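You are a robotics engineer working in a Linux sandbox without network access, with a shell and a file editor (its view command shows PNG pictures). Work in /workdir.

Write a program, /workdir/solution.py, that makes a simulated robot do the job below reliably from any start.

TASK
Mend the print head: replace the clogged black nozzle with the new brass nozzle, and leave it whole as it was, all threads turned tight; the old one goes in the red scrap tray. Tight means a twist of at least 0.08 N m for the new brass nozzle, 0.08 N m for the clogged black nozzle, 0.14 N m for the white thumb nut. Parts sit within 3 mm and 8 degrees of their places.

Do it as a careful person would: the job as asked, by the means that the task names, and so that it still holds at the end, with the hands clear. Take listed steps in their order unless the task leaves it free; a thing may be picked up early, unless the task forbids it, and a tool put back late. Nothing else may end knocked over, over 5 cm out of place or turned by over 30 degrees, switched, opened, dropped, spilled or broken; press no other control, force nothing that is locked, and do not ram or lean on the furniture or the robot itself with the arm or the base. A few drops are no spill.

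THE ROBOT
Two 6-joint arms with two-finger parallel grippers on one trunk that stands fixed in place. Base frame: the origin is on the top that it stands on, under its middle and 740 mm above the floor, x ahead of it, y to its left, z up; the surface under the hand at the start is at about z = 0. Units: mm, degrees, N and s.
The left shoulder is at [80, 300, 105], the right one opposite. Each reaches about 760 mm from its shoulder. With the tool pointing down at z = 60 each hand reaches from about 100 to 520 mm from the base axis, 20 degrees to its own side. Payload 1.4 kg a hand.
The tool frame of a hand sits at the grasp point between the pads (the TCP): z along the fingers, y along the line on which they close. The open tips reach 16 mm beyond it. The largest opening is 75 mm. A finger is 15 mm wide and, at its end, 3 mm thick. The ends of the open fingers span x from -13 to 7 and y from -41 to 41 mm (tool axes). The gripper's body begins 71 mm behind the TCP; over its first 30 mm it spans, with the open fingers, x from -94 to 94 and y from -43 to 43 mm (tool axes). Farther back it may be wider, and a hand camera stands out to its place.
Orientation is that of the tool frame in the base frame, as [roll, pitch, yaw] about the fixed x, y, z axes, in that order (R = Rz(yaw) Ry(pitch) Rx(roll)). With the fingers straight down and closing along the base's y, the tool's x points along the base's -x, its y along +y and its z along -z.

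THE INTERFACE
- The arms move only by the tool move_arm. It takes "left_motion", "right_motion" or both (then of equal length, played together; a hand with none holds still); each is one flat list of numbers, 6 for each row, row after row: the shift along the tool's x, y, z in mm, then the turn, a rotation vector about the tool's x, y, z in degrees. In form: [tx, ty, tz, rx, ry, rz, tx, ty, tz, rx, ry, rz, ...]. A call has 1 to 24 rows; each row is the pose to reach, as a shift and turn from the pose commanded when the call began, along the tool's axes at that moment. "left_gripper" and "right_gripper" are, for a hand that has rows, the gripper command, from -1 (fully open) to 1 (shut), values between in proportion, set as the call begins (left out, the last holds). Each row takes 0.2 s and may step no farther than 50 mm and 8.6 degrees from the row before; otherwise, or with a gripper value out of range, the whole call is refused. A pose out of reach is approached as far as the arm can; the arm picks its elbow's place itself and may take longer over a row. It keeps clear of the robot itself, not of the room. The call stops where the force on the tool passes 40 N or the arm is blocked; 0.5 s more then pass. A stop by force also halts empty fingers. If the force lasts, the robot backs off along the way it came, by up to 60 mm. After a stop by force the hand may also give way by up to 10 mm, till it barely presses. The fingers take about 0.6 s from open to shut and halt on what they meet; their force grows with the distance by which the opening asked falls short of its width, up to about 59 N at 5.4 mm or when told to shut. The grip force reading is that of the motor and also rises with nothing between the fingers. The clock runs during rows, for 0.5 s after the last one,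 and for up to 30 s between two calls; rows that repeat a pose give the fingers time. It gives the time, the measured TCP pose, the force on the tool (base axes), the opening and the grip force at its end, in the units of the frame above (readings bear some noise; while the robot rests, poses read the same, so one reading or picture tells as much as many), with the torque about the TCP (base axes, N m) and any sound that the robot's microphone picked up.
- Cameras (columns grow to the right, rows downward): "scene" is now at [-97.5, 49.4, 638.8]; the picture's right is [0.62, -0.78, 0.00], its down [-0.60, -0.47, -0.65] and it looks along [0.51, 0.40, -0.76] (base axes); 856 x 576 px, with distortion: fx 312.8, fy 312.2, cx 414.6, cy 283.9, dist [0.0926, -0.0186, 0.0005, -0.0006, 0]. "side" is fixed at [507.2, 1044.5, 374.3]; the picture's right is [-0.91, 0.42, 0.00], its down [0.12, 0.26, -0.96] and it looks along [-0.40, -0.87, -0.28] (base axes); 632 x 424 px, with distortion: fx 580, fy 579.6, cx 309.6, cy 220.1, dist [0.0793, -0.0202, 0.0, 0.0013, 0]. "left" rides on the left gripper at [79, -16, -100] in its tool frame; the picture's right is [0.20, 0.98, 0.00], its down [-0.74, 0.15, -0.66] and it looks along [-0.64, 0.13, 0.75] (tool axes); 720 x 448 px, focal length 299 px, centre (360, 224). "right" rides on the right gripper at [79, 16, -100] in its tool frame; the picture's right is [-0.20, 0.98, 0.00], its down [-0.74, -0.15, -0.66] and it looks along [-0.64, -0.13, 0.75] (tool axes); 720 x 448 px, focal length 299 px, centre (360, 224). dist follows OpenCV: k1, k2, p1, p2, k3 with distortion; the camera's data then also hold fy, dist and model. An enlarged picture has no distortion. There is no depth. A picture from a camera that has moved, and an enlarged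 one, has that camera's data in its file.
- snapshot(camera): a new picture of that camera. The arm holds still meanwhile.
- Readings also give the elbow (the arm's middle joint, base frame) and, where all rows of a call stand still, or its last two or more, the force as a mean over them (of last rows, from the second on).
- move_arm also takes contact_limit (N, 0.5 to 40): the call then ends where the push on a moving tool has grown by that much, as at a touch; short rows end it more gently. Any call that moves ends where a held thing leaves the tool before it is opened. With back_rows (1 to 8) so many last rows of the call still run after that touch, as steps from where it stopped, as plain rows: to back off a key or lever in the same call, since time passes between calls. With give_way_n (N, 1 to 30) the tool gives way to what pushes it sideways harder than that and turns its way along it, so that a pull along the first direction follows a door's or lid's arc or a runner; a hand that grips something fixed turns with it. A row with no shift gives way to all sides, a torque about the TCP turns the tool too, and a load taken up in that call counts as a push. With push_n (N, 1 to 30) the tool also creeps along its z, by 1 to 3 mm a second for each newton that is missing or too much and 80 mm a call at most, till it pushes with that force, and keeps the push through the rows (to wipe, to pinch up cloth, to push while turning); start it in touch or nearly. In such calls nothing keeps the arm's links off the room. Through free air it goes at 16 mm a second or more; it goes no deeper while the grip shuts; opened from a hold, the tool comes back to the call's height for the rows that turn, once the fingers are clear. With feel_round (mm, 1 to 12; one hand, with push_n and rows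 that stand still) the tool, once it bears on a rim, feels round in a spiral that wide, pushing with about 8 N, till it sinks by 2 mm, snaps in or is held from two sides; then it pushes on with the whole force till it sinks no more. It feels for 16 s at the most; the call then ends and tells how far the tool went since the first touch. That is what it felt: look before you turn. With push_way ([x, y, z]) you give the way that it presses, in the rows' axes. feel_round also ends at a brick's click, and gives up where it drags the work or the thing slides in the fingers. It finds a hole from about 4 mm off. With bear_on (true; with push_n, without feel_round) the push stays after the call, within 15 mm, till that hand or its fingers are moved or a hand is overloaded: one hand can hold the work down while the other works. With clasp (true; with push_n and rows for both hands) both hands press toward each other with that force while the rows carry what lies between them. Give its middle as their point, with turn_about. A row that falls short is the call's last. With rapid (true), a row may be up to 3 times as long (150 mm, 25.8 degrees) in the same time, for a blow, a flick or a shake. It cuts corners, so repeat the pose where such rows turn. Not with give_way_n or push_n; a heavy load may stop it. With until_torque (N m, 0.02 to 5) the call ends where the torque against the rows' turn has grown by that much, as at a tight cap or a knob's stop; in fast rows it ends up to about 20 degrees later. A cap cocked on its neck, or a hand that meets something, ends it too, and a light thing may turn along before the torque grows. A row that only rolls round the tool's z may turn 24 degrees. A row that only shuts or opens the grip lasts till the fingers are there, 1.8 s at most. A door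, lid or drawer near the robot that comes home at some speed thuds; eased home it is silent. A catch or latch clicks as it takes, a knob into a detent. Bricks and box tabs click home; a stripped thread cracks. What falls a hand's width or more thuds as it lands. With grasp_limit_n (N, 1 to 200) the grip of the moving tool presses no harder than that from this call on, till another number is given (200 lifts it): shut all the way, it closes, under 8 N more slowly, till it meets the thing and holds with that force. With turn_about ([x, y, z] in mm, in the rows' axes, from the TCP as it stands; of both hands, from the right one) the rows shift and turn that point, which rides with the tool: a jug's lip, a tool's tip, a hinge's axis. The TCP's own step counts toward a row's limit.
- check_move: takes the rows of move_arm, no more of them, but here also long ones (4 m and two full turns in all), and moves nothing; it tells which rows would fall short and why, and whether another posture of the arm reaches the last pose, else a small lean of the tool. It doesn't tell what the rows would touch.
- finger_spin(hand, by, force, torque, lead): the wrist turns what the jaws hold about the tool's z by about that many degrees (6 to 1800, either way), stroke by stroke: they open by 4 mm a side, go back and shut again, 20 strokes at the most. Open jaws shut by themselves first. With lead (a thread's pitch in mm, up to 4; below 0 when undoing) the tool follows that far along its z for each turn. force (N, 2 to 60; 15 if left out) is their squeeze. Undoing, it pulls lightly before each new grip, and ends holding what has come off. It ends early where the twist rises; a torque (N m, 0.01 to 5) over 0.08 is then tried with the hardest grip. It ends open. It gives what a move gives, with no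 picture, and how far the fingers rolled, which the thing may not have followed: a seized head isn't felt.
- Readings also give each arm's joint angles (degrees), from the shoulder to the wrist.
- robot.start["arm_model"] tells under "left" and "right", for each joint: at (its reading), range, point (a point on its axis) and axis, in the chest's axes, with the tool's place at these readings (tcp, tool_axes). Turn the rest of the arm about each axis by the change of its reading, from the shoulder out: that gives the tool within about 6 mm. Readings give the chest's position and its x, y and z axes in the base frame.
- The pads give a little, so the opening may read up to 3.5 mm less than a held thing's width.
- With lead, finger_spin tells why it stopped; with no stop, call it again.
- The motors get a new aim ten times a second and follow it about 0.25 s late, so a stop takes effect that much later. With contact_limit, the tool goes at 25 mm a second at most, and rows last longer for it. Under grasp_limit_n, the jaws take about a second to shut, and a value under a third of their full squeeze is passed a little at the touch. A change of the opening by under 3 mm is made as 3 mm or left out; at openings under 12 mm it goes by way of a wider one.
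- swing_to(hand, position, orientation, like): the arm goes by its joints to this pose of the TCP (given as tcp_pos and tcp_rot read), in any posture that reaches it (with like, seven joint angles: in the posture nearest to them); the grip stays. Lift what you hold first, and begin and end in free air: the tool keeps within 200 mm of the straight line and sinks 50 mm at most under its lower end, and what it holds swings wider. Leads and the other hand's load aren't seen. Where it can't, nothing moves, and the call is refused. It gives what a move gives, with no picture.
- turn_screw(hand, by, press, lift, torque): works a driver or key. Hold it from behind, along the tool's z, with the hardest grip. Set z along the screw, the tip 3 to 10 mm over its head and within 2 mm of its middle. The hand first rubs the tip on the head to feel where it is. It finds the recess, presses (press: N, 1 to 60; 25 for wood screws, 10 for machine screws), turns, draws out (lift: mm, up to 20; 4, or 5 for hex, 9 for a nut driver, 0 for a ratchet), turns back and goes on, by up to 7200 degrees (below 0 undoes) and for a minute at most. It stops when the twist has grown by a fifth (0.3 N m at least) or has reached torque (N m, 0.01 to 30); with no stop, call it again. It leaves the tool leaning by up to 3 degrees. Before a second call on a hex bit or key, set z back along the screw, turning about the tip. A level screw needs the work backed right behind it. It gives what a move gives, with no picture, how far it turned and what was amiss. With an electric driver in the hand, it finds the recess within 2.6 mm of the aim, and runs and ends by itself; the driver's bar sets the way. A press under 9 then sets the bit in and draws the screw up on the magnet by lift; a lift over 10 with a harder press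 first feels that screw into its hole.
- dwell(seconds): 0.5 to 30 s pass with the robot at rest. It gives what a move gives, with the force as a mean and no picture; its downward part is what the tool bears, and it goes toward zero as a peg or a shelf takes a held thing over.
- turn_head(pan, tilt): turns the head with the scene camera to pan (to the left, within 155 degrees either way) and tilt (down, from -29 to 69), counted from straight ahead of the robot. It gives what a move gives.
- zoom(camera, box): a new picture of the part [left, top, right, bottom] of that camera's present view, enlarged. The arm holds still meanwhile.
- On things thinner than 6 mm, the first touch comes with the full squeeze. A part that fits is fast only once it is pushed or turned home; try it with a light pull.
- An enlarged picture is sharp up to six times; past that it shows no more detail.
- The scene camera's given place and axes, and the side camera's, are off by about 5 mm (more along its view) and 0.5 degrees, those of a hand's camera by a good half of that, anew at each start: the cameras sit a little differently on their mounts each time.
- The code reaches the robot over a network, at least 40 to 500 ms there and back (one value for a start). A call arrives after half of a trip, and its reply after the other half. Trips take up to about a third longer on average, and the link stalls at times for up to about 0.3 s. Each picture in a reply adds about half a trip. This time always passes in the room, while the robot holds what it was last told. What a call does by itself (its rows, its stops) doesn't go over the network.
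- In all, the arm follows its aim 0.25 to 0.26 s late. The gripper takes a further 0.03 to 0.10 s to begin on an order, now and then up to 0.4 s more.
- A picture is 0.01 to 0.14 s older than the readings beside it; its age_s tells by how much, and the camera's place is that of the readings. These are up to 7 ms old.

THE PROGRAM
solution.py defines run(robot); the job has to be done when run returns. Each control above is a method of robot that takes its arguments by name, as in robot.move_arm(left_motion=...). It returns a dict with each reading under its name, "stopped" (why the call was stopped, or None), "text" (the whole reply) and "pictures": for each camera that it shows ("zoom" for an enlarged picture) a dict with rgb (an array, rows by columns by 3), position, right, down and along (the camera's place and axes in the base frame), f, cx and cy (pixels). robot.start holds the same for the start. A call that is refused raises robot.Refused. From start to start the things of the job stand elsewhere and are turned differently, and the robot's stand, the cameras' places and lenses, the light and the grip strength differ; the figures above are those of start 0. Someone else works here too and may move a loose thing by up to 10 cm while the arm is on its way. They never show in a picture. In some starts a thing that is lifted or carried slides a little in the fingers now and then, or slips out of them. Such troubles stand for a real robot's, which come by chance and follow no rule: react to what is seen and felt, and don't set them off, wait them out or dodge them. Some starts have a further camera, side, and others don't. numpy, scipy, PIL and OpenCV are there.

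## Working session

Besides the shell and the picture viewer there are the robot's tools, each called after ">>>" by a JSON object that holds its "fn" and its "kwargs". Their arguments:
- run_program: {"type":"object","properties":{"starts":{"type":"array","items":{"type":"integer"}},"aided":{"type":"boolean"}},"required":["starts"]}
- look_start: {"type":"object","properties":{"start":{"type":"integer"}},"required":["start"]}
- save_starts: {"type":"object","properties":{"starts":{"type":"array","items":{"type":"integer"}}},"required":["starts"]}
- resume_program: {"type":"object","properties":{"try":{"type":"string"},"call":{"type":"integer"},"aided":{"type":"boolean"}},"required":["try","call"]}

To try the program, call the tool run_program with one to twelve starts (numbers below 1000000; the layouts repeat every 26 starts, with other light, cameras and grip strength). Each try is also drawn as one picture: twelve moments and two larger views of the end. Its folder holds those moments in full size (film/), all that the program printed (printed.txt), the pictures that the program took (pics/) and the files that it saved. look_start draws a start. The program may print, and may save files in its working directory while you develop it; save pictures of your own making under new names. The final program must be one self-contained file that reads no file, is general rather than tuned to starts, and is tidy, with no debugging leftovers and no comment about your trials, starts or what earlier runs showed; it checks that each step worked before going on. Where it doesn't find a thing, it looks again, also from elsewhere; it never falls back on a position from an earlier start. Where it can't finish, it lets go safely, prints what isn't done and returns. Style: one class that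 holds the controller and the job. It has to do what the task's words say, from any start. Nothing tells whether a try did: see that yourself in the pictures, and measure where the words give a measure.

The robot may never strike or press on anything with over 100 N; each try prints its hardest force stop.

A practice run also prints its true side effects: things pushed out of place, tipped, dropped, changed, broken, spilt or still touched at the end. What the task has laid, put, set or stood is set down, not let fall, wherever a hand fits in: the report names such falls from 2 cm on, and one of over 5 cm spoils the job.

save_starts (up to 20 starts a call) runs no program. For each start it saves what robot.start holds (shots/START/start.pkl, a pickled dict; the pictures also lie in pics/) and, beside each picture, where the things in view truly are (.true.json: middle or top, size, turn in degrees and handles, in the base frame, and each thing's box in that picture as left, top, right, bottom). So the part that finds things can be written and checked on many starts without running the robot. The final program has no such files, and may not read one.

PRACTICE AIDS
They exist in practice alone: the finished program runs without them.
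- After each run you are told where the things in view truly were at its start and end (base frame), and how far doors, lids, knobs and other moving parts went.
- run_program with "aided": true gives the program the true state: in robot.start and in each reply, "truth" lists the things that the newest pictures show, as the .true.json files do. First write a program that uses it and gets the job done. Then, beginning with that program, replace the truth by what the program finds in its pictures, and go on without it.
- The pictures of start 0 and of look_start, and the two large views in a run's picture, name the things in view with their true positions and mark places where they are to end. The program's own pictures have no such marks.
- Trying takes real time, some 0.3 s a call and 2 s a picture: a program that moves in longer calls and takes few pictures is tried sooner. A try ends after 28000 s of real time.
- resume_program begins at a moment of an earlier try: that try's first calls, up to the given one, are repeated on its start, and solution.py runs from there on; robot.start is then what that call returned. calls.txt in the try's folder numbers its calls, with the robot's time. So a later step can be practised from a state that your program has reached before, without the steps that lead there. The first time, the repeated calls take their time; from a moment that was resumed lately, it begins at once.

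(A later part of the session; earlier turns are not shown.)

```bash
cd /workdir; cat src/c_vision.py src/d_arm.py
```

```text
# ---------------------------------------------------------------- fitting shapes to pictures

def camera_pose(picture):
    axes = np.c_[picture["right"], picture["down"], picture["along"]]
    return pose(picture["position"], Rotation.from_matrix(axes).as_matrix())


def pixels(picture, points):
    """Where points in the camera's frame show."""
    x = points[..., :2] / np.maximum(points[..., 2:], 1.0)
    if "dist" in picture:
        r = np.minimum((x * x).sum(-1, keepdims=True), 4.0)
        x = x * (1 + picture["dist"][0] * r + picture["dist"][1] * r * r)
    return x * [picture["f"], picture.get("fy", picture["f"])] + [picture["cx"], picture["cy"]]


def first_hits(things, rays):
    """Depth, normal and tone where rays meet things, given as (solids, pose in the camera)."""
    depth, normal = np.full(len(rays), np.inf), np.zeros((len(rays), 3))
    tone = np.tile(np.log(np.array(GREY) + 10.0), (len(rays), 1))
    for solids, T in things:
        eye, ways = inverse(T)[:3, 3], rays @ T[:3, :3]
        for s in solids:
            centre = s.centre - eye
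            near = np.flatnonzero(centre @ centre - (ways @ centre) ** 2 < s.radius ** 2)
            if len(near):
                slope = ways[near] @ s.planes[:, :3].T + 1e-12
                t = -(s.planes[:, :3] @ eye + s.planes[:, 3]) / slope
                entries = np.where(slope < 0, t, -np.inf)
                entry = entries.max(1)
                hit = (entry > 0) & (entry < np.minimum(np.where(slope >= 0, t, np.inf).min(1), depth[near]))
                i = near[hit]
                depth[i], tone[i] = entry[hit], s.tone
                normal[i] = s.planes[entries[hit].argmax(1), :3] @ T[:3, :3].T
    return depth, normal, tone


def outline(picture, solids, T, others=(), count=1400):
    """Points on the visible edges of the solids, with the change of colour expected across each."""
    eye, solids_used = inverse(T)[:3, 3], [s for s in solids if s.weight > 0]
    a, b, n1, n2 = np.concatenate([s.edges for s in solids_used]).transpose(1, 0, 2)
    owner = np.concatenate([np.full(len(s.edges), k) for k, s in enumerate(solids) if s.weight > 0])
    front1, front2 = ((eye - a) * n1).sum(1) > 0, ((eye - a) * n2).sum(1) > 0
    shows = (front1 != front2) | (front1 & ((n1 * n2).sum(1) < 0.8))
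    run = np.r_[0, np.cumsum(np.linalg.norm(b - a, axis=1) * shows)]
    at = (np.arange(count) + 0.5) * run[-1] / count
    i = np.searchsorted(run, at) - 1
    points = a[i] + (b - a)[i] * ((at - run[i]) / np.diff(run)[i])[:, None]
    X = carry(T, points)
    uv, ray, distance = pixels(picture, X), unit(X), np.linalg.norm(X, axis=1)
    along = unit(b - a)[i] @ T[:3, :3].T
    across = unit(np.cross(along, ray))
    gap = across * np.maximum(1.5 / picture["f"], 0.25 / distance)[:, None]
    things = [(solids, T), *others]
    (d0, _, _), (d1, m1, t1), (d2, m2, t2) = (first_hits(things, unit(ray + k * gap)) for k in (0, 1, -1))
    step = t1 - t2
    seamless = (np.abs(step).sum(1) < 1e-6) & ((m1 * m2).sum(1) > 0.9) & (np.maximum(d1, d2) < distance + 1)
    keep = ((X[:, 2] > 20) & (uv > 4).all(1) & (uv < np.array(picture["rgb"].shape[1::-1]) - 5).all(1)
            & (d0 > distance - 0.3) & (np.minimum(d1, d2) > distance - 4) & ~seamless
            & (np.abs((along * ray).sum(1)) < 0.97))
    tangent, normal = unit(pixels(picture, X + 0.1 * along) - uv), pixels(picture, X + 0.1 * across) - uv
    normal = unit(normal - tangent * (normal * tangent).sum(1, keepdims=True))
    step = step - 0.5 * step.mean(1, keepdims=True)
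    contrast = np.linalg.norm(step, axis=1)
    signed = contrast > 0.25
    weight = np.array([s.weight for s in solids])[owner[i]] * np.where(signed, 1, 0.6)
    return Bag(points=points[keep], normal=normal[keep], signed=signed[keep], contrast=contrast[keep],
               way=np.where(signed[:, None], unit(step), 3 ** -0.5)[keep], weight=weight[keep],
               owner=owner[i][keep])


def tones(picture, blur):
    """Logarithmic colours, in which brightness counts half as much as hue."""
    if ("tones", blur) not in picture:
        tone = np.log(cv2.GaussianBlur(picture["rgb"].astype(np.float32), (0, 0), blur) + 10)
        picture["tones", blur] = tone - 0.5 * tone.mean(2, keepdims=True)
    return picture["tones", blur]


def sample(image, uv):
    return cv2.remap(image, (uv - 0.5).astype(np.float32), None, cv2.INTER_LINEAR,
                     borderMode=cv2.BORDER_REPLICATE)


def edge_motion(picture, edges, T):
    """The edge points' pixels, and how far each moves along its normal when T is nudged."""
    X = carry(T, edges.points)
    uv = pixels(picture, X)
    G = np.stack([((pixels(picture, X + 0.05 * T[:3, k]) - uv) * edges.normal).sum(1) / 0.05
                  for k in range(3)], 1)
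    return uv, np.c_[G, np.cross(edges.points, G)]


def nearest_edges(picture, edges, uv, reach):
    """How far along its normal each point finds a matching edge, and how clear that is."""
    blur, steps = 1.0 if reach < 8 else 2.0, np.arange(-reach - 2, reach + 3)
    line = uv[:, None] + steps[:, None] * edges.normal[:, None]
    aside = 1.5 * blur * edges.normal[:, None, ::-1] * [-1, 1]
    tone = sum(sample(tones(picture, blur), line + k * aside) for k in (-1, 0, 1)) / 3
    g = ((tone[:, 2:] - tone[:, :-2]) * edges.way[:, None]).sum(2) * 1.25 * np.hypot(blur, 1)
    g = np.where(edges.signed[:, None], np.maximum(g, 0), np.abs(g))
    middle, steps, full = g[:, 1:-1], steps[2:-2], np.where(edges.signed, 0.25 * edges.contrast, 0.05)
    peak = (middle >= g[:, :-2]) & (middle > g[:, 2:])
    k = (peak * middle / (middle + full[:, None]) * np.exp(-0.5 * (steps / (0.6 * reach)) ** 2)).argmax(1)
    i = np.arange(len(k))
    a, b, c = g[i, k], g[i, k + 1], g[i, k + 2]
    miss = steps[k] + np.clip(0.5 * (a - c) / np.minimum(a - 2 * b + c, -1e-9), -0.5, 0.5)
    return miss, peak[i, k] * b ** 2 / (b ** 2 + full ** 2)


def refine(picture, solids, T, guess, cov, others=(), reaches=(10, 6, 4, 3, 3), count=1400):
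    """Pulls the pose T onto the picture's edges; score is the share of the edges that are found."""
    prior = np.linalg.inv(cov)
    for n, reach in enumerate(reaches):
        if n % 2 == 0:
            edges = outline(picture, solids, T, others, count)
        if len(edges.points) < 30:
            return Bag(pose=T, info=np.zeros((6, 6)), score=0.0, edges=edges, found=np.zeros(len(edges.points)))
        uv, J = edge_motion(picture, edges, T)
        miss, clear = nearest_edges(picture, edges, uv, reach)
        step, scale = np.zeros(6), max(0.35 * reach, 0.8)
        for _ in range(5):
            w = edges.weight * clear / (1 + ((miss - J @ step) / scale) ** 2) ** 2
            w = w * min(1, 60 / len(miss)) / scale ** 2
            info = (J.T * w) @ J
            step = np.linalg.solve(info + prior, (J.T * w) @ miss - prior @ offset(guess, T))
        T = nudge(T, step)
    found = clear * np.exp(-0.5 * ((miss - J @ step) / 1.5) ** 2)
    return Bag(pose=T, info=info, score=found @ edges.weight / edges.weight.sum(), edges=edges, found=found)


def search(picture, solids, guess, cov, others=(), seed=0, tries=1500):
    """Coarse to fine random search among the poses that cov allows."""
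    random, mean, width, prior = np.random.default_rng(seed), np.zeros(6), cov, np.linalg.inv(cov)
    for _ in range(8):
        edges = outline(picture, solids, nudge(guess, mean), others, 400)
        if len(edges.points) < 10:
            break
        J = edge_motion(picture, edges, nudge(guess, mean))[1]
        doubt = np.sqrt(((J @ width) * J).sum(1).mean())
        if doubt < 2:
            break
        blur = float(np.clip(2 ** np.round(np.log2(doubt / 4)), 1, 8))
        steps = mean + random.standard_normal((tries, 6)) @ np.linalg.cholesky(width).T
        steps[0] = mean
        uv = pixels(picture, carry(guess, edges.points @ turn(steps[:, 3:]).transpose(0, 2, 1) + steps[:, None, :3]))
        tone, aside = tones(picture, blur), 1.2 * blur * edges.normal
        g = ((sample(tone, uv + aside) - sample(tone, uv - aside)) * edges.way).sum(2)
        g = np.where(edges.signed, g, 0.4 * np.abs(g)) / (np.abs(g) + np.where(edges.signed, 0.5 * edges.contrast, 0.15))
        score = g @ edges.weight / edges.weight.sum() - 0.002 * ((steps @ prior) * steps).sum(1)
        best = steps[np.argsort(-score)[:tries // 30]]
        share = np.linspace(2, 0.2, len(best)) / (1.1 * len(best))
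        mean = share @ best
        width = 1.3 * ((best - mean).T * share) @ (best - mean) + 0.05 * width
    return nudge(guess, mean)


def track(picture, solids, guess, cov, others=()):
    """The best fit of the solids near the guessed pose (in the camera's frame)."""
    starts = [guess] + [search(picture, solids, guess, cov, others, seed) for seed in (0, 1)]
    return max((refine(picture, solids, T, guess, cov, others) for T in starts), key=lambda fit: fit.score)


def recognise(picture, solids, guesses, others=()):
    """The best fit of the solids from rough guesses, given as (pose, covariance)."""
    small = {**{key: picture[key] / 4 for key in ("f", "cx", "cy")},
             "rgb": cv2.resize(picture["rgb"], None, fx=0.25, fy=0.25, interpolation=cv2.INTER_AREA)}
    rough = [(refine(small, solids, T, T, cov, others, (9, 6, 4, 3), 300), cov) for T, cov in guesses]
    rough.sort(key=lambda pair: -pair[0].score)
    return max((track(picture, solids, fit.pose, cov / 4, others) for fit, cov in rough[:3]), key=lambda fit: fit.score)


def blobs(picture, colour):
    """Patches of about this colour, as (ray in the camera's frame, solid angle, how well the colour matches)."""
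    tone, size = tones(picture, 0.8), picture["rgb"].shape[1::-1]
    ground = {"rgb": cv2.resize(cv2.medianBlur(picture["rgb"][::8, ::8].copy(), 31), size)}
    want = np.log((np.array(colour) + 10.0) / (np.array(GREY) + 10.0))
    tone = tone - tones(ground, 4)
    if np.ptp(want) > 0.5:
        want, tone = want - want.mean(), tone - tone.mean(2, keepdims=True)
    else:
        want = want / 2
    along = tone @ unit(want)
    match = (along - 1.5 * np.linalg.norm(tone - along[..., None] * unit(want), axis=2)) / np.linalg.norm(want)
    _, labels, stats, centres = cv2.connectedComponentsWithStats((match > 0.3).astype(np.uint8))
    found = []
    for k in np.flatnonzero(stats[1:, 4] >= 6) + 1:
        ray = np.array([0.0, 0.0, 1.0])
        for _ in range(6):
            ray[:2] += (centres[k] + 0.5 - pixels(picture, 100 * ray)) / picture["f"] * 0.9
        found.append((unit(ray), stats[k, 4] / picture["f"] ** 2 * unit(ray)[2] ** 3, match[labels == k].mean()))
    return found


def unhidden(picture, balls):
    """A mask of the pixels that none of the balls (in the base frame) can hide."""
    mask, X = np.ones(picture["rgb"].shape[:2], np.float32), carry(inverse(camera_pose(picture)), balls[:, :3])
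    for x, (u, v), radius in zip(X, pixels(picture, X), balls[:, 3]):
        if x[2] > radius + 15:
            cv2.circle(mask, (int(u), int(v)), int(picture["f"] * radius / x[2] / unit(x)[2] ** 0.5), 0, -1)
    mask[[0, -1]] = mask[:, [0, -1]] = 0
    return mask


def find_leaflet(pictures, head, balls):
    """Searches behind the print head for the leaflet's print; gives its pose and the weight of the evidence."""
    across, up = np.meshgrid(np.arange(-200, 201, 20), np.arange(290, 0, -20))
    face, ink = np.c_[across.ravel(), -97 + 0.51 * up.ravel(), 0.86 * up.ravel()], LEAFLET_PRINT.ravel()

    def evidence(places):
        turns = head[:3, :3] @ turn(places[:, 2:] * UP)
        points = face @ turns.transpose(0, 2, 1) + carry(head, places * [1, 1, 0])[:, None]
        total = 0
        for picture in pictures:
            X = carry(inverse(camera_pose(picture)), points)
            uv, blur = pixels(picture, X), 6 * picture["f"] / max(np.linalg.norm(X.mean((0, 1))), 200)
            facing = ((picture["position"] - points[:, 0]) * (turns @ [0, -0.86, 0.51])).sum(1) > 20
            w = sample(unhidden(picture, balls), uv) * (X[..., 2] > 50) * facing[:, None] + 1e-6
            grey = sample(cv2.GaussianBlur(picture["rgb"].mean(2).astype(np.float32), (0, 0), blur), uv)
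            a, b = (v - (w * v).sum(1, keepdims=True) / w.sum(1, keepdims=True) for v in (grey, ink))
            match = (w * a * b).sum(1) / np.sqrt((w * (a * a + 20)).sum(1) * (w * b * b).sum(1))
            total = total + w.sum(1) * np.maximum(match, 0) ** 4
        return total

    places = np.array(list(product(range(-200, 251, 14), range(130, 381, 14), np.arange(-30, 31, 5) * DEG)))
    for step in (5, 2):
        best = places[np.argsort(-evidence(places))[:6]]
        places = (best[:, None] + np.array(list(product(range(-2, 3), repeat=3))) * [step, step, step / 200]).reshape(-1, 3)
    weights = evidence(places)
    x, y, yaw = places[weights.argmax()]
    return head @ upright((x, y, 0), yaw), weights.max()

# ---------------------------------------------------------------- the arm's kinematics (radians)

JOINTS = [0, 1, 3, 4, 5, 6]


def arm_model(start, hand):
    """The six joints that move, signed so that the first and the last count anticlockwise from above."""
    model = start["arm_model"][hand]
    chest = pose(start["chest position"], np.array(start["chest axes"]).T)
    tool = chest @ pose(model["tcp"], Rotation.from_matrix(np.array(model["tool_axes"]).T).as_matrix())
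    ways = unit(np.array(model["axis"])[JOINTS] @ chest[:3, :3].T)
    signs = np.sign([ways[0, 2], 1, 1, 1, 1, -ways[5] @ tool[:3, 2]])
    return Bag(zero=np.array(model["at"])[JOINTS] * signs * DEG, signs=signs, tool=tool,
               limits=np.sort(np.array(model["range"])[JOINTS].T * signs * DEG, axis=0),
               points=carry(chest, np.array(model["point"])[JOINTS]), ways=ways * signs[:, None])


def links(arm, q):
    """How each link lies at the joint angles q, compared with the model's posture."""
    T, frames = np.eye(4), []
    for R, point in zip(turn(arm.ways * (q - arm.zero)[:, None]), arm.points):
        T = T @ pose(point - R @ point, R)
        frames.append(T)
    return np.array(frames)


def forward(arm, q):
    return links(arm, q)[-1] @ arm.tool


def joints_for(arm, target, q):
    """The joint angles near q that put the tool at target, or None; limits are not applied."""
    for _ in range(40):
        frames = links(arm, q)
        T = frames[-1] @ arm.tool
        miss = np.r_[target[:3, 3] - T[:3, 3], 200 * T[:3, :3] @ offset(T, target)[3:]]
        if np.abs(miss).max() < 0.01:
            return q
        ways = np.einsum("kij,kj->ki", frames[:, :3, :3], arm.ways)
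        points = np.einsum("kij,kj->ki", frames[:, :3, :3], arm.points) + frames[:, :3, 3]
        J = np.c_[np.cross(ways, T[:3, 3] - points), 200 * ways].T
        step = np.linalg.solve(J.T @ J + 4 * np.eye(6), J.T @ miss)
        q = q + step * min(1, 0.5 / np.abs(step).max())
    return None


def posture(arm, target):
    """The joint angles that put the tool at target with the elbow up, or None; limits are not applied."""
    q = np.array([heading(target[:3, 3] - arm.points[0]), 10 * DEG, 90 * DEG, 80 * DEG, 90 * DEG, 0.0])
    q[5] = -offset(forward(arm, q), target)[5]
    q = joints_for(arm, target, q)
    if q is not None:
        q[5] = (q[5] + np.pi) % (2 * np.pi) - np.pi
    return q


def hand_balls(opening, camera):
    """Balls (x, y, z, radius) that fill the hand, in the tool's frame, roomier away from the tips."""
    balls = [(x, y, -92, 27) for x in (-75, -44, -12) for y in (-20, 20)]
    balls += [(-44, 0, -130, 36), (-44, 0, -170, 42), (*camera, 16), (*camera * [0.65, 0.6, 1.05], 13),
              (*camera * [0.3, 0.2, 1.1], 13)]
    for z in (12.2, 9, 5, 0, -6, -13, -21, -30, -40, -52, -63):
        back, r = (np.interp(z, (-70, -36, -12.4, 14.3), v) for v in ((-95, -47, -28, -6), (13.5, 8.8, 4, 1.8)))
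        balls += [(x, side * (opening / 2 + r), z, r) for x in np.linspace(back + r, 6.4 - r, 5) for side in (-1, 1)]
    balls = np.array(balls, float)
    balls[:, 3] += 0.04 * (12 - balls[:, 2])
    return balls


def arm_balls(arm, frames):
    """Balls that fill an arm from its foot to its wrist; the first two are the foot, the next five the upper arm."""
    foot, shoulder, elbow, wrist, motor, _ = np.einsum("kij,kj->ki", frames[:, :3, :3], arm.points) + frames[:, :3, 3]
    return np.array([(*foot[:2], 30, 42), (*shoulder, 50),
                     *[(*shoulder + t * (elbow - shoulder), 45) for t in (0.2, 0.4, 0.6, 0.8, 1)],
                     *[(*elbow + t * (wrist - elbow), 48) for t in (0.2, 0.4, 0.6, 0.8, 1)],
                     (*motor, 48), (*motor + 45 * frames[4, :3, :3] @ arm.ways[4], 42)])


def robot_balls(arm, q, opening, camera):
    """The balls of a hand, then those of its arm, in the base frame."""
    frames, hand = links(arm, q), hand_balls(opening, camera)
    return np.vstack([np.c_[carry(frames[-1] @ arm.tool, hand[:, :3]), hand[:, 3]], arm_balls(arm, frames)])


def ball_gap(a, b):
    return (np.linalg.norm(a[:, None, :3] - b[:, :3], axis=2) - a[:, 3:] - b[:, 3]).min()
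```

```bash
cd /workdir; cat src/e_core.py src/f_find.py
```

```text
# ---------------------------------------------------------------- the parts of the job

# seat: where it belongs on the head. rest: how it stands on the table. width, depth, squeeze: how it is gripped.
# clear, inside: heights over the seat at which it is just free of the head, and safely entered.
# tight: the twist that its thread needs.
PARTS = {
    "thumb nut": Bag(shape=NUT, seat=pose(STUD + 106.5 * UP), rest=pose(8.5 * UP), round=True,
                     width=22, depth=8.5, squeeze=30, clear=9, inside=7.3, entry=5.5, tight=0.14),
    "fan duct": Bag(shape=DUCT, seat=pose(STUD + 90 * UP), rest=pose(10.3 * UP, turn([0, -13.5 * DEG, 0])),
                    round=False, width=34, depth=9, squeeze=30, clear=25, inside=3, entry=0, tight=None),
    "heater sock": Bag(shape=SOCK, seat=pose(85 * UP), rest=pose(19 * UP), round=True,
                       width=28, depth=8, squeeze=35, clear=36, inside=8, entry=2, tight=None),
    "old nozzle": Bag(shape=OLD_NOZZLE, seat=pose(85 * UP), rest=pose(16 * UP), round=True,
                      width=18, depth=12, squeeze=30, clear=11, inside=7.5, entry=3.5, tight=0.08),
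    "new nozzle": Bag(shape=NEW_NOZZLE, seat=pose(85 * UP), rest=pose(16 * UP), round=True,
                      width=18, depth=12, squeeze=30, clear=11, inside=7.5, entry=3.5, tight=0.08)}
SHAPES = {"tray": TRAY, "stand": STAND, "leaflet": LEAFLET, **{name: part.shape for name, part in PARTS.items()}}
PITCH, ROLL, HOVER = 1.0, 105 * DEG, 25.0

# Parts of the estimate: the joints' constant errors, their play, the hand camera's seat, the print head.
BIAS, PLAY, MOUNT, PLACE = slice(0, 6), slice(6, 12), slice(12, 18), slice(18, 24)
PLAY_SIZE = np.array([0.15, 0.12, 0.12, 0.3, 0.3, 0.4]) * DEG
LAG = np.array([0.1, 0.12, 0.15, 0.4, 0.5, 0.6]) * DEG


class Mishap(Exception):
    """A step did not work."""


class PrintHeadMender:
    def __init__(self, robot):
        self.robot = robot
        self.start = robot.start
        self.reading = robot.start
        self.random = np.random.default_rng(0)
        self.fitted = {"old nozzle": 0.0, "heater sock": 0.0, "fan duct": 0.0, "thumb nut": 0.0}
        self.loose = {}
        self.held = self.in_hand = None

    # ------------------------------------------------------------ readings and the estimate

    def choose_hand(self, head):
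        self.hand, other = ("left", "right") if head[1, 3] > 0 else ("right", "left")
        self.arm, idle = arm_model(self.start, self.hand), arm_model(self.start, other)
        self.idle = np.vstack([arm_balls(idle, links(idle, idle.zero)), (*carry(idle.tool, (-10, 0, -70)), 105)])
        self.lens = self.start["pictures"][self.hand]
        self.mount_read = inverse(self.read_pose(self.start)) @ camera_pose(self.lens)
        self.head_guess = head
        self.state = np.zeros(24)
        self.cov = np.diag(np.r_[np.array([1.2, 1.2, 1.2, 2.5, 2.5, 2.5]) * DEG, PLAY_SIZE,
                                 [2.6] * 3, [0.4 * DEG] * 3, 7, 7, 0.3, 0.1 * DEG, 0.1 * DEG, 3 * DEG] ** 2)
        self.q = self.arm.zero
        self.note_pose(self.read_pose(self.reading))
        self.aim, self.aim_doubt, self.touching = self.q, 0.5, False

    def read(self, name):
        return np.array(self.reading[f"{self.hand}_{name}"])

    def read_pose(self, reply):
        axes = Rotation.from_euler("xyz", reply[f"{self.hand}_tcp_rot"], degrees=True).as_matrix()
        return pose(reply[f"{self.hand}_tcp_pos"], axes)

    def note_pose(self, tool):
        """Takes a pose as the motors read it; the further a joint went, the less its error is known."""
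        angles = self.read("joint angles")[JOINTS] * self.arm.signs * DEG
        q = joints_for(self.arm, tool, angles)
        q = angles if q is None else q
        travel = np.abs(q - self.q)
        keep = np.ones(24)
        keep[PLAY] = np.exp(-0.1 - travel / (2 * DEG))
        self.state *= keep
        self.cov *= np.outer(keep, keep)
        self.cov[PLAY, PLAY] += np.diag(PLAY_SIZE ** 2 * (1 - keep[PLAY] ** 2))
        self.cov[BIAS, BIAS] += np.diag((0.3 * DEG) ** 2 * travel * [0.2, 1, 1, 1, 0.5, 0.2])
        self.q = q

    def call(self, control, **arguments):
        reply = getattr(self.robot, control)(**arguments)
        if "left_tcp_pos" in reply:
            self.reading = reply
            self.note_pose(self.read_pose(reply))
        return reply

    def error(self):
        return self.state[BIAS] + self.state[PLAY]

    def tool(self, state=None):
        state = self.state if state is None else state
        return forward(self.arm, self.q + state[BIAS] + state[PLAY])

    def mount(self, state=None):
        return nudge(self.mount_read, (self.state if state is None else state)[MOUNT])

    def eye(self, state=None):
        return self.tool(state) @ self.mount(state)

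    def head(self, state=None):
        return nudge(self.head_guess, (self.state if state is None else state)[PLACE])

    def seat(self, name, height=0.0):
        return shifted(self.head() @ PARTS[name].seat, UP * height)

    def where(self, name):
        if name == self.held:
            return self.tool() @ self.in_hand
        return self.seat(name, self.fitted[name]) if name in self.fitted else self.loose[name]

    def head_solids(self, but=None):
        return HEAD + [moved(s, shifted(PARTS[name].seat, UP * height))
                       for name, height in self.fitted.items() if name != but for s in SHAPES[name]]

    def things(self, but=None):
        """What stands on the table, as (solids, pose)."""
        return [(self.head_solids(but), self.head())] + [(SHAPES[n], T) for n, T in self.loose.items() if n != but]

    # ------------------------------------------------------------ looking with the hand camera

    def picture(self, points, margin=10.0):
        """An enlarged picture of the hand camera that takes in the points."""
        size = np.array(self.lens["rgb"].shape[1::-1])
        X = carry(inverse(self.eye()), np.atleast_2d(points))
        uv = np.clip(pixels(self.lens, X), 0, size)
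        half = (np.ptp(uv, axis=0) / 2 + margin * self.lens["f"] / max(X[:, 2].mean(), 50)) / size
        half = np.clip(half.max(), 0.09, 0.49) * size
        middle = np.clip((uv.min(0) + uv.max(0)) / 2, half, size - half)
        corners = [int(v) for v in np.r_[middle - half, middle + half]]
        picture = self.call("zoom", camera=self.hand, box=corners)["pictures"]["zoom"]
        self.note_pose(camera_pose(picture) @ inverse(self.mount_read))
        return picture

    def in_view(self, but=None):
        """All that the hand camera may see, as (solids, pose in the camera)."""
        things = [(fingers(self.read("grip_width")), self.tool())] + self.things(but)[but == "head":]
        if self.held not in (None, but):
            things.append((SHAPES[self.held], self.where(self.held)))
        return [(solids, inverse(self.eye()) @ T) for solids, T in things]

    def measure(self, picture, solids, predict, own_cov, others, least=0.35):
        """Fits the solids near predict(state), their pose in the camera, and learns from a good fit."""
        guess = predict(self.state)
        H = np.stack([offset(guess, predict(self.state + 1e-5 * e)) / 1e-5 for e in np.eye(24)], 1)
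        cov = H @ self.cov @ H.T + own_cov
        fit = track(picture, solids, guess, 2 * cov + spread(0.5, 0.3), others)
        fit.good = fit.score >= least
        if fit.good:
            seen = refine(picture, solids, fit.pose, guess, cov, others, (3, 3))
            gain = np.linalg.inv(cov)
            miss = gain @ offset(guess, seen.pose)
            gain = gain - gain @ np.linalg.inv(gain + seen.info) @ gain
            self.state = self.state + self.cov @ H.T @ miss
            self.cov = self.cov - self.cov @ H.T @ gain @ H @ self.cov
            fit.pose = seen.pose
        return fit

    def see_fingers(self):
        opening = float(self.read("grip_width"))
        corners = [(0, y * (opening / 2 + 8), z) for y in (-1, 1) for z in (16, -22)]
        return self.measure(self.picture(carry(self.tool(), corners), 6), fingers(opening),
                            lambda state: inverse(self.mount(state)), spread(0.1, 0.1), ()).good

    def see_head(self):
        """Takes a picture of the print head and brings the estimate up to date; gives the picture."""
        corners = [(x, y, 30) for x in (-30, 60) for y in (-25, 25)] + [(-20, 0, 110), (55, 0, 115)]
        points = carry(self.head(), corners)
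        picture = self.picture(np.vstack([points, self.tool()[:3, 3]]) if self.held else points, 14)
        fit = self.measure(picture, self.head_solids(), lambda state: inverse(self.eye(state)) @ self.head(state),
                           spread(0.05, 0.05), self.in_view("head"))
        if not fit.good:
            raise Mishap("the print head is not seen where it should be")
        return picture

    def doubt(self, name, T, mm, degrees):
        """The covariance of a thing's pose T from deviations in the outer axes; a round thing's spin is left out."""
        cov = within(spread(mm, degrees), T)
        if name in PARTS and PARTS[name].round:
            cov[5], cov[:, 5], cov[5, 5] = 0, 0, 1e-10
        return cov

    def see_fitted(self, name, doubt=2.0):
        """Measures how high a part on the print head stands over its seat."""
        picture, T = self.see_head(), self.where(name)
        fit = track(picture, SHAPES[name], inverse(self.eye()) @ T,
                    self.doubt(name, T, (0.3, 0.3, doubt), 1.0), self.in_view(name))
        self.note_fit(picture, fit)
        if fit.score < 0.25:
            raise Mishap(f"the {name} is not seen on the print head")
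        self.fitted[name] = (self.eye() @ fit.pose - self.seat(name))[2, 3]
        return self.fitted[name]

    def see_held(self, picture=None):
        """Measures how the part lies in the fingers."""
        picture = picture or self.picture(self.where(self.held)[:3, 3], 45 if self.held == "fan duct" else 28)
        fit = track(picture, SHAPES[self.held], inverse(self.mount()) @ self.gripped,
                    self.doubt(self.held, self.gripped, (2, 0.4, 2), (1.5, 4, 1.5)), self.in_view(self.held))
        self.note_fit(picture, fit)
        if fit.score >= 0.25:
            self.in_hand = self.mount() @ fit.pose

    def see_loose(self, name, mm=4.0, degrees=8.0):
        """Measures a thing that lies near where it was last seen; tells whether it is there."""
        T = self.loose[name]
        picture = self.picture(carry(T, np.vstack([s.points for s in SHAPES[name]])), 14 + 2 * mm)
        fit = self.measure(picture, SHAPES[name], lambda state: inverse(self.eye(state)) @ T,
                           self.doubt(name, T, (mm, mm, 0.5), (1, 1, degrees)), self.in_view(name))
        if fit.good:
            step = offset(T, self.eye() @ fit.pose).reshape(2, 3) @ T[:3, :3].T
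            self.loose[name] = pose(T[:3, 3] + step[0] * [1, 1, 0], turn(step[1] * UP) @ T[:3, :3])
        return fit.good

    def note_fit(self, picture, fit):
        pass

    # ------------------------------------------------------------ keeping clear of things

    def room(self, opening=None, but=None, load=True):
        """A function that tells how far the arm and its load keep from all else at given joint angles."""
        fences = [s.fence @ inverse(T) for solids, T in self.things(but) + [(MAST, np.eye(4))] for s in solids]
        fences.append(np.array([[0, 0, 1.0, 0]]))
        planes, starts = np.vstack(fences), np.cumsum([0] + [len(f) for f in fences[:-1]])
        hand = hand_balls(self.read("grip_width") if opening is None else opening, self.mount()[:3, 3])
        if self.held and load:
            points = carry(self.in_hand, np.vstack([s.points[::1 + len(s.points) // 24] for s in SHAPES[self.held]]))
            hand = np.vstack([hand, np.c_[points, np.zeros(len(points))]])

        def gap(q):
            frames = links(self.arm, q)
            limbs = arm_balls(self.arm, frames)
            balls = np.vstack([np.c_[carry(frames[-1] @ self.arm.tool, hand[:, :3]), hand[:, 3]], limbs[2:]])
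            gaps = np.maximum.reduceat(balls[:, :3] @ planes[:, :3].T + planes[:, 3], starts, axis=1)
            return min((gaps - balls[:, 3:]).min(), ball_gap(balls, self.idle),
                       ball_gap(balls[:len(hand)], limbs[:7]) + 10)
        return gap

    def leeway(self, q):
        """How far the joints are from their limits, in degrees."""
        return -90 if q is None else ((self.arm.limits + self.error() - q) * [[-1], [1]]).min() / DEG

    def best(self, choices, gap, hover=0.0):
        """Of (cost, tool pose, ...) choices, the cheapest that the arm reaches with room to spare, or None."""
        rated = []
        for choice in sorted(choices, key=lambda choice: choice[0]):
            if rated and choice[0] >= min(rating for rating, _ in rated):
                break
            low = posture(self.arm, choice[1])
            if self.leeway(low) > 3 and gap(low) > -0.5:
                high = joints_for(self.arm, shifted(choice[1], UP * hover), low)
                if self.leeway(high) > 0 and gap(high) > 0:
                    spare = min(self.leeway(low), self.leeway(high) + 3)
                    rated.append((choice[0] + 3 / (1 + gap(low)) + 8 / (1 + gap(high)) + 8 / spare, choice))
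        return min(rated, key=lambda rating: rating[0])[1] if rated else None

    def route(self, goal):
        """Corners of a way in joint angles from here to goal that keeps clear of things."""
        here, gap = self.q + self.error(), self.room()
        ends = [(q, gap(q)) for q in (here, goal)]

        def length(a, b):
            return np.linalg.norm((b - a) * [350, 350, 350, 200, 200, 80])

        def is_free(corners):
            for a, b in zip(corners, corners[1:]):
                t = 0.0
                while t < 1:
                    q = a + t * (b - a)
                    spare = gap(q) - min(18, *(g - 1.5 + 0.06 * length(q, end) for end, g in ends))
                    if spare < 0:
                        return False
                    t += (spare + 4) / max(length(a, b), 1)
            return True

        ways = [[here, goal]]
        for width in np.linspace(0.1, 0.8, 1500):
            shares = np.sort(self.random.random(self.random.integers(1, 3)))[:, None]
            swerve = width * self.random.normal(size=6) * [0.5, 1, 1, 0.7, 0.5, 0.5]
            corners = here + shares * (goal - here) + swerve + 0.4 * width * self.random.normal(size=(len(shares), 6))
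            ways.append([here, *np.clip(corners, *(self.arm.limits + self.error() + [[0.02], [-0.02]])), goal])
        for way in sorted(ways, key=lambda way: sum(map(length, way, way[1:]))):
            if is_free(way):
                return [(length(a, b), a, b) for a, b in zip(way, way[1:])]
        raise Mishap("no free way for the arm is found")

    # ------------------------------------------------------------ moving

    def send(self, aims, grip=None, **options):
        """Gives the arm these joint aims, a row each; tells whether it went through without a stop."""
        most, queue = np.array([48, 8.3 * DEG]) * (3 if options.get("rapid") else 1), []
        for a, b in zip([self.aim, *aims], aims):
            step = np.linalg.norm(offset(forward(self.arm, a), forward(self.arm, b)).reshape(2, 3), axis=1)
            queue += list(np.linspace(a, b, int((step / most).max()) + 2)[1:])
        if grip is not None:
            options[f"{self.hand}_gripper"] = float(np.clip(1 - grip / 37.5, -1, 1))
        for k in range(0, len(queue), 24):
            rows = [offset(forward(self.arm, self.aim), forward(self.arm, q)) for q in queue[k:k + 24]]
            options[f"{self.hand}_motion"] = [float(v) for row in rows for v in np.r_[row[:3], row[3:] / DEG]]
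            stopped = self.call("move_arm", **options)["stopped"]
            self.aim = queue[k:k + 24][-1]
            if stopped or "push_n" in options:
                self.aim, self.aim_doubt = self.q, 10.0
            if self.held and self.read("grip_width") < 0.6 * PARTS[self.held].width:
                raise Mishap(f"the {self.held} slipped out of the fingers")
            if stopped:
                return False
        return True

    def follow(self, path, **options):
        """Takes the true joints along path, aiming ahead of each by what its friction holds back."""
        last, lead, aims = self.q, np.clip(self.aim - self.q, -LAG, LAG), []
        for q in np.array(path) - self.error():
            lead, last = np.clip(lead + 3 * (q - last), -LAG, LAG), q
            aims.append(q + lead)
        done = self.send(aims, **options)
        if done and not self.touching:
            share = self.aim_doubt / (self.aim_doubt + 1)
            self.aim = self.aim + share * (self.q + lead - self.aim)
            self.aim_doubt = (1 - share) * self.aim_doubt + 0.1
        return done

    def go(self, target):
        """Travels to a tool pose, round whatever is in the way."""
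        goal = posture(self.arm, target)
        goal = np.clip(goal, *(self.arm.limits + self.error() + [[0.01], [-0.01]]))
        path = []
        for length, a, b in self.route(goal):
            t = np.linspace(0, 1, int(max(length / 32, np.abs(b - a).max() / (6 * DEG))) + 4)[1:, None]
            path += list(a + (t - 0.1 * np.sin(2 * np.pi * t)) * (b - a))
        if not self.follow(path):
            raise Mishap("the arm was stopped on its way")

    def move(self, target, pace=25.0, turning=7.0, **options):
        """Takes the tool straight to target, in steps of pace mm and turning degrees at most."""
        here, a, b = self.tool(), self.q + self.error(), posture(self.arm, target)
        swing = max(np.abs(b - a).max(), np.linalg.norm(offset(here, target)[3:]))
        n = int(np.ceil(max(np.linalg.norm(target[:3, 3] - here[:3, 3]) / pace, swing / (turning * DEG), 1)))
        return self.follow([joints_for(self.arm, pose((here + t * (target - here))[:3, 3], forward(self.arm, q)[:3, :3]), q)
                            for t in np.arange(1, n + 1) / n for q in [a + t * (b - a)]], **options)

    def aimed(self):
        return forward(self.arm, self.aim + self.error())

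    def steer(self, poses, **options):
        """Aims the true tool at the poses, a row each, with no allowance for friction."""
        aims = [joints_for(self.arm, T, self.aim + self.error()) - self.error() for T in poses]
        return self.send(list(np.clip(aims, *(self.arm.limits + [[0.005], [-0.005]]))), **options)

    def sink(self, depth, pace=1.5, **options):
        """Lowers the aim straight down, or raises it."""
        start, n = self.aimed(), int(abs(depth) / pace) + 1
        return self.steer([shifted(start, -UP * depth * k / n) for k in range(1, n + 1)], **options)

    def line_up(self, goal, look, mm):
        """Comes down to goal() again and again, always the same way so that friction repeats itself,
        and takes out the error that look() shows."""
        for _ in range(6):
            aimed = goal() @ inverse(self.tool()) @ self.aimed()
            aside = unit(np.cross(UP, aimed[:3, 3] - self.arm.points[0]))
            self.steer([shifted(aimed, UP * h + aside * a) for h, a in
                        ((7, 1), (7, 2.5), (5.6, 2), (4.2, 1.2), (2.8, 0.4), (1.4, 0), (0, 0))])
            look()
            miss = (goal() - self.tool())[:3, 3]
            if np.linalg.norm(miss[:2]) < mm and abs(miss[2]) < 2 * mm:
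                break

    def set_grip(self, opening, force=None):
        return self.send([self.aim], opening, **({} if force is None else {"grasp_limit_n": force}))

    def rolled(self, position, roll):
        """The tool pose that points down at position with the last joint at roll."""
        yaw = heading(self.arm.points[0] - position) + roll
        for _ in range(4):
            yaw += roll - (posture(self.arm, pointing_down(position, yaw)) - self.error())[5]
        return pointing_down(position, yaw)

    # ------------------------------------------------------------ finding things

    def look_at(self, point, height, side=None):
        """Takes the hand to where its camera has the point in view, from the given side if it can."""
        side = heading(self.tool()[:3, 0]) if side is None else side
        choices = []
        for yaw, lean in product(np.arange(0, 360, 15) * DEG, np.array([0, 12, 24]) * DEG):
            T = pointing_down(point, yaw) @ pose(axes=turn([0, -lean, 0]))
            back = unit(T[:3, :3] @ self.mount()[:3, 3]) + 0.2 * UP
            choices.append((3 * angle_between(level(yaw), level(side)) + 4 * lean,
                            shifted(T, back * (height - point[2]) / back[2])))
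        gap = self.room()
        choice = self.best(choices, lambda q: gap(q) - 15)
        if choice is None:
            raise Mishap("there is no room to look")
        self.go(choice[1])

    def calibrate(self):
        """Learns the errors of the arm and its camera by looking at the fingers and the print head."""
        self.set_grip(75)
        self.see_fingers()
        for side in np.array([0, 70, -70]) * DEG:
            middle = carry(self.head(), (15, 0, 70))
            self.look_at(middle, 155, heading(self.arm.points[0] - middle) + side)
            self.see_head()
```

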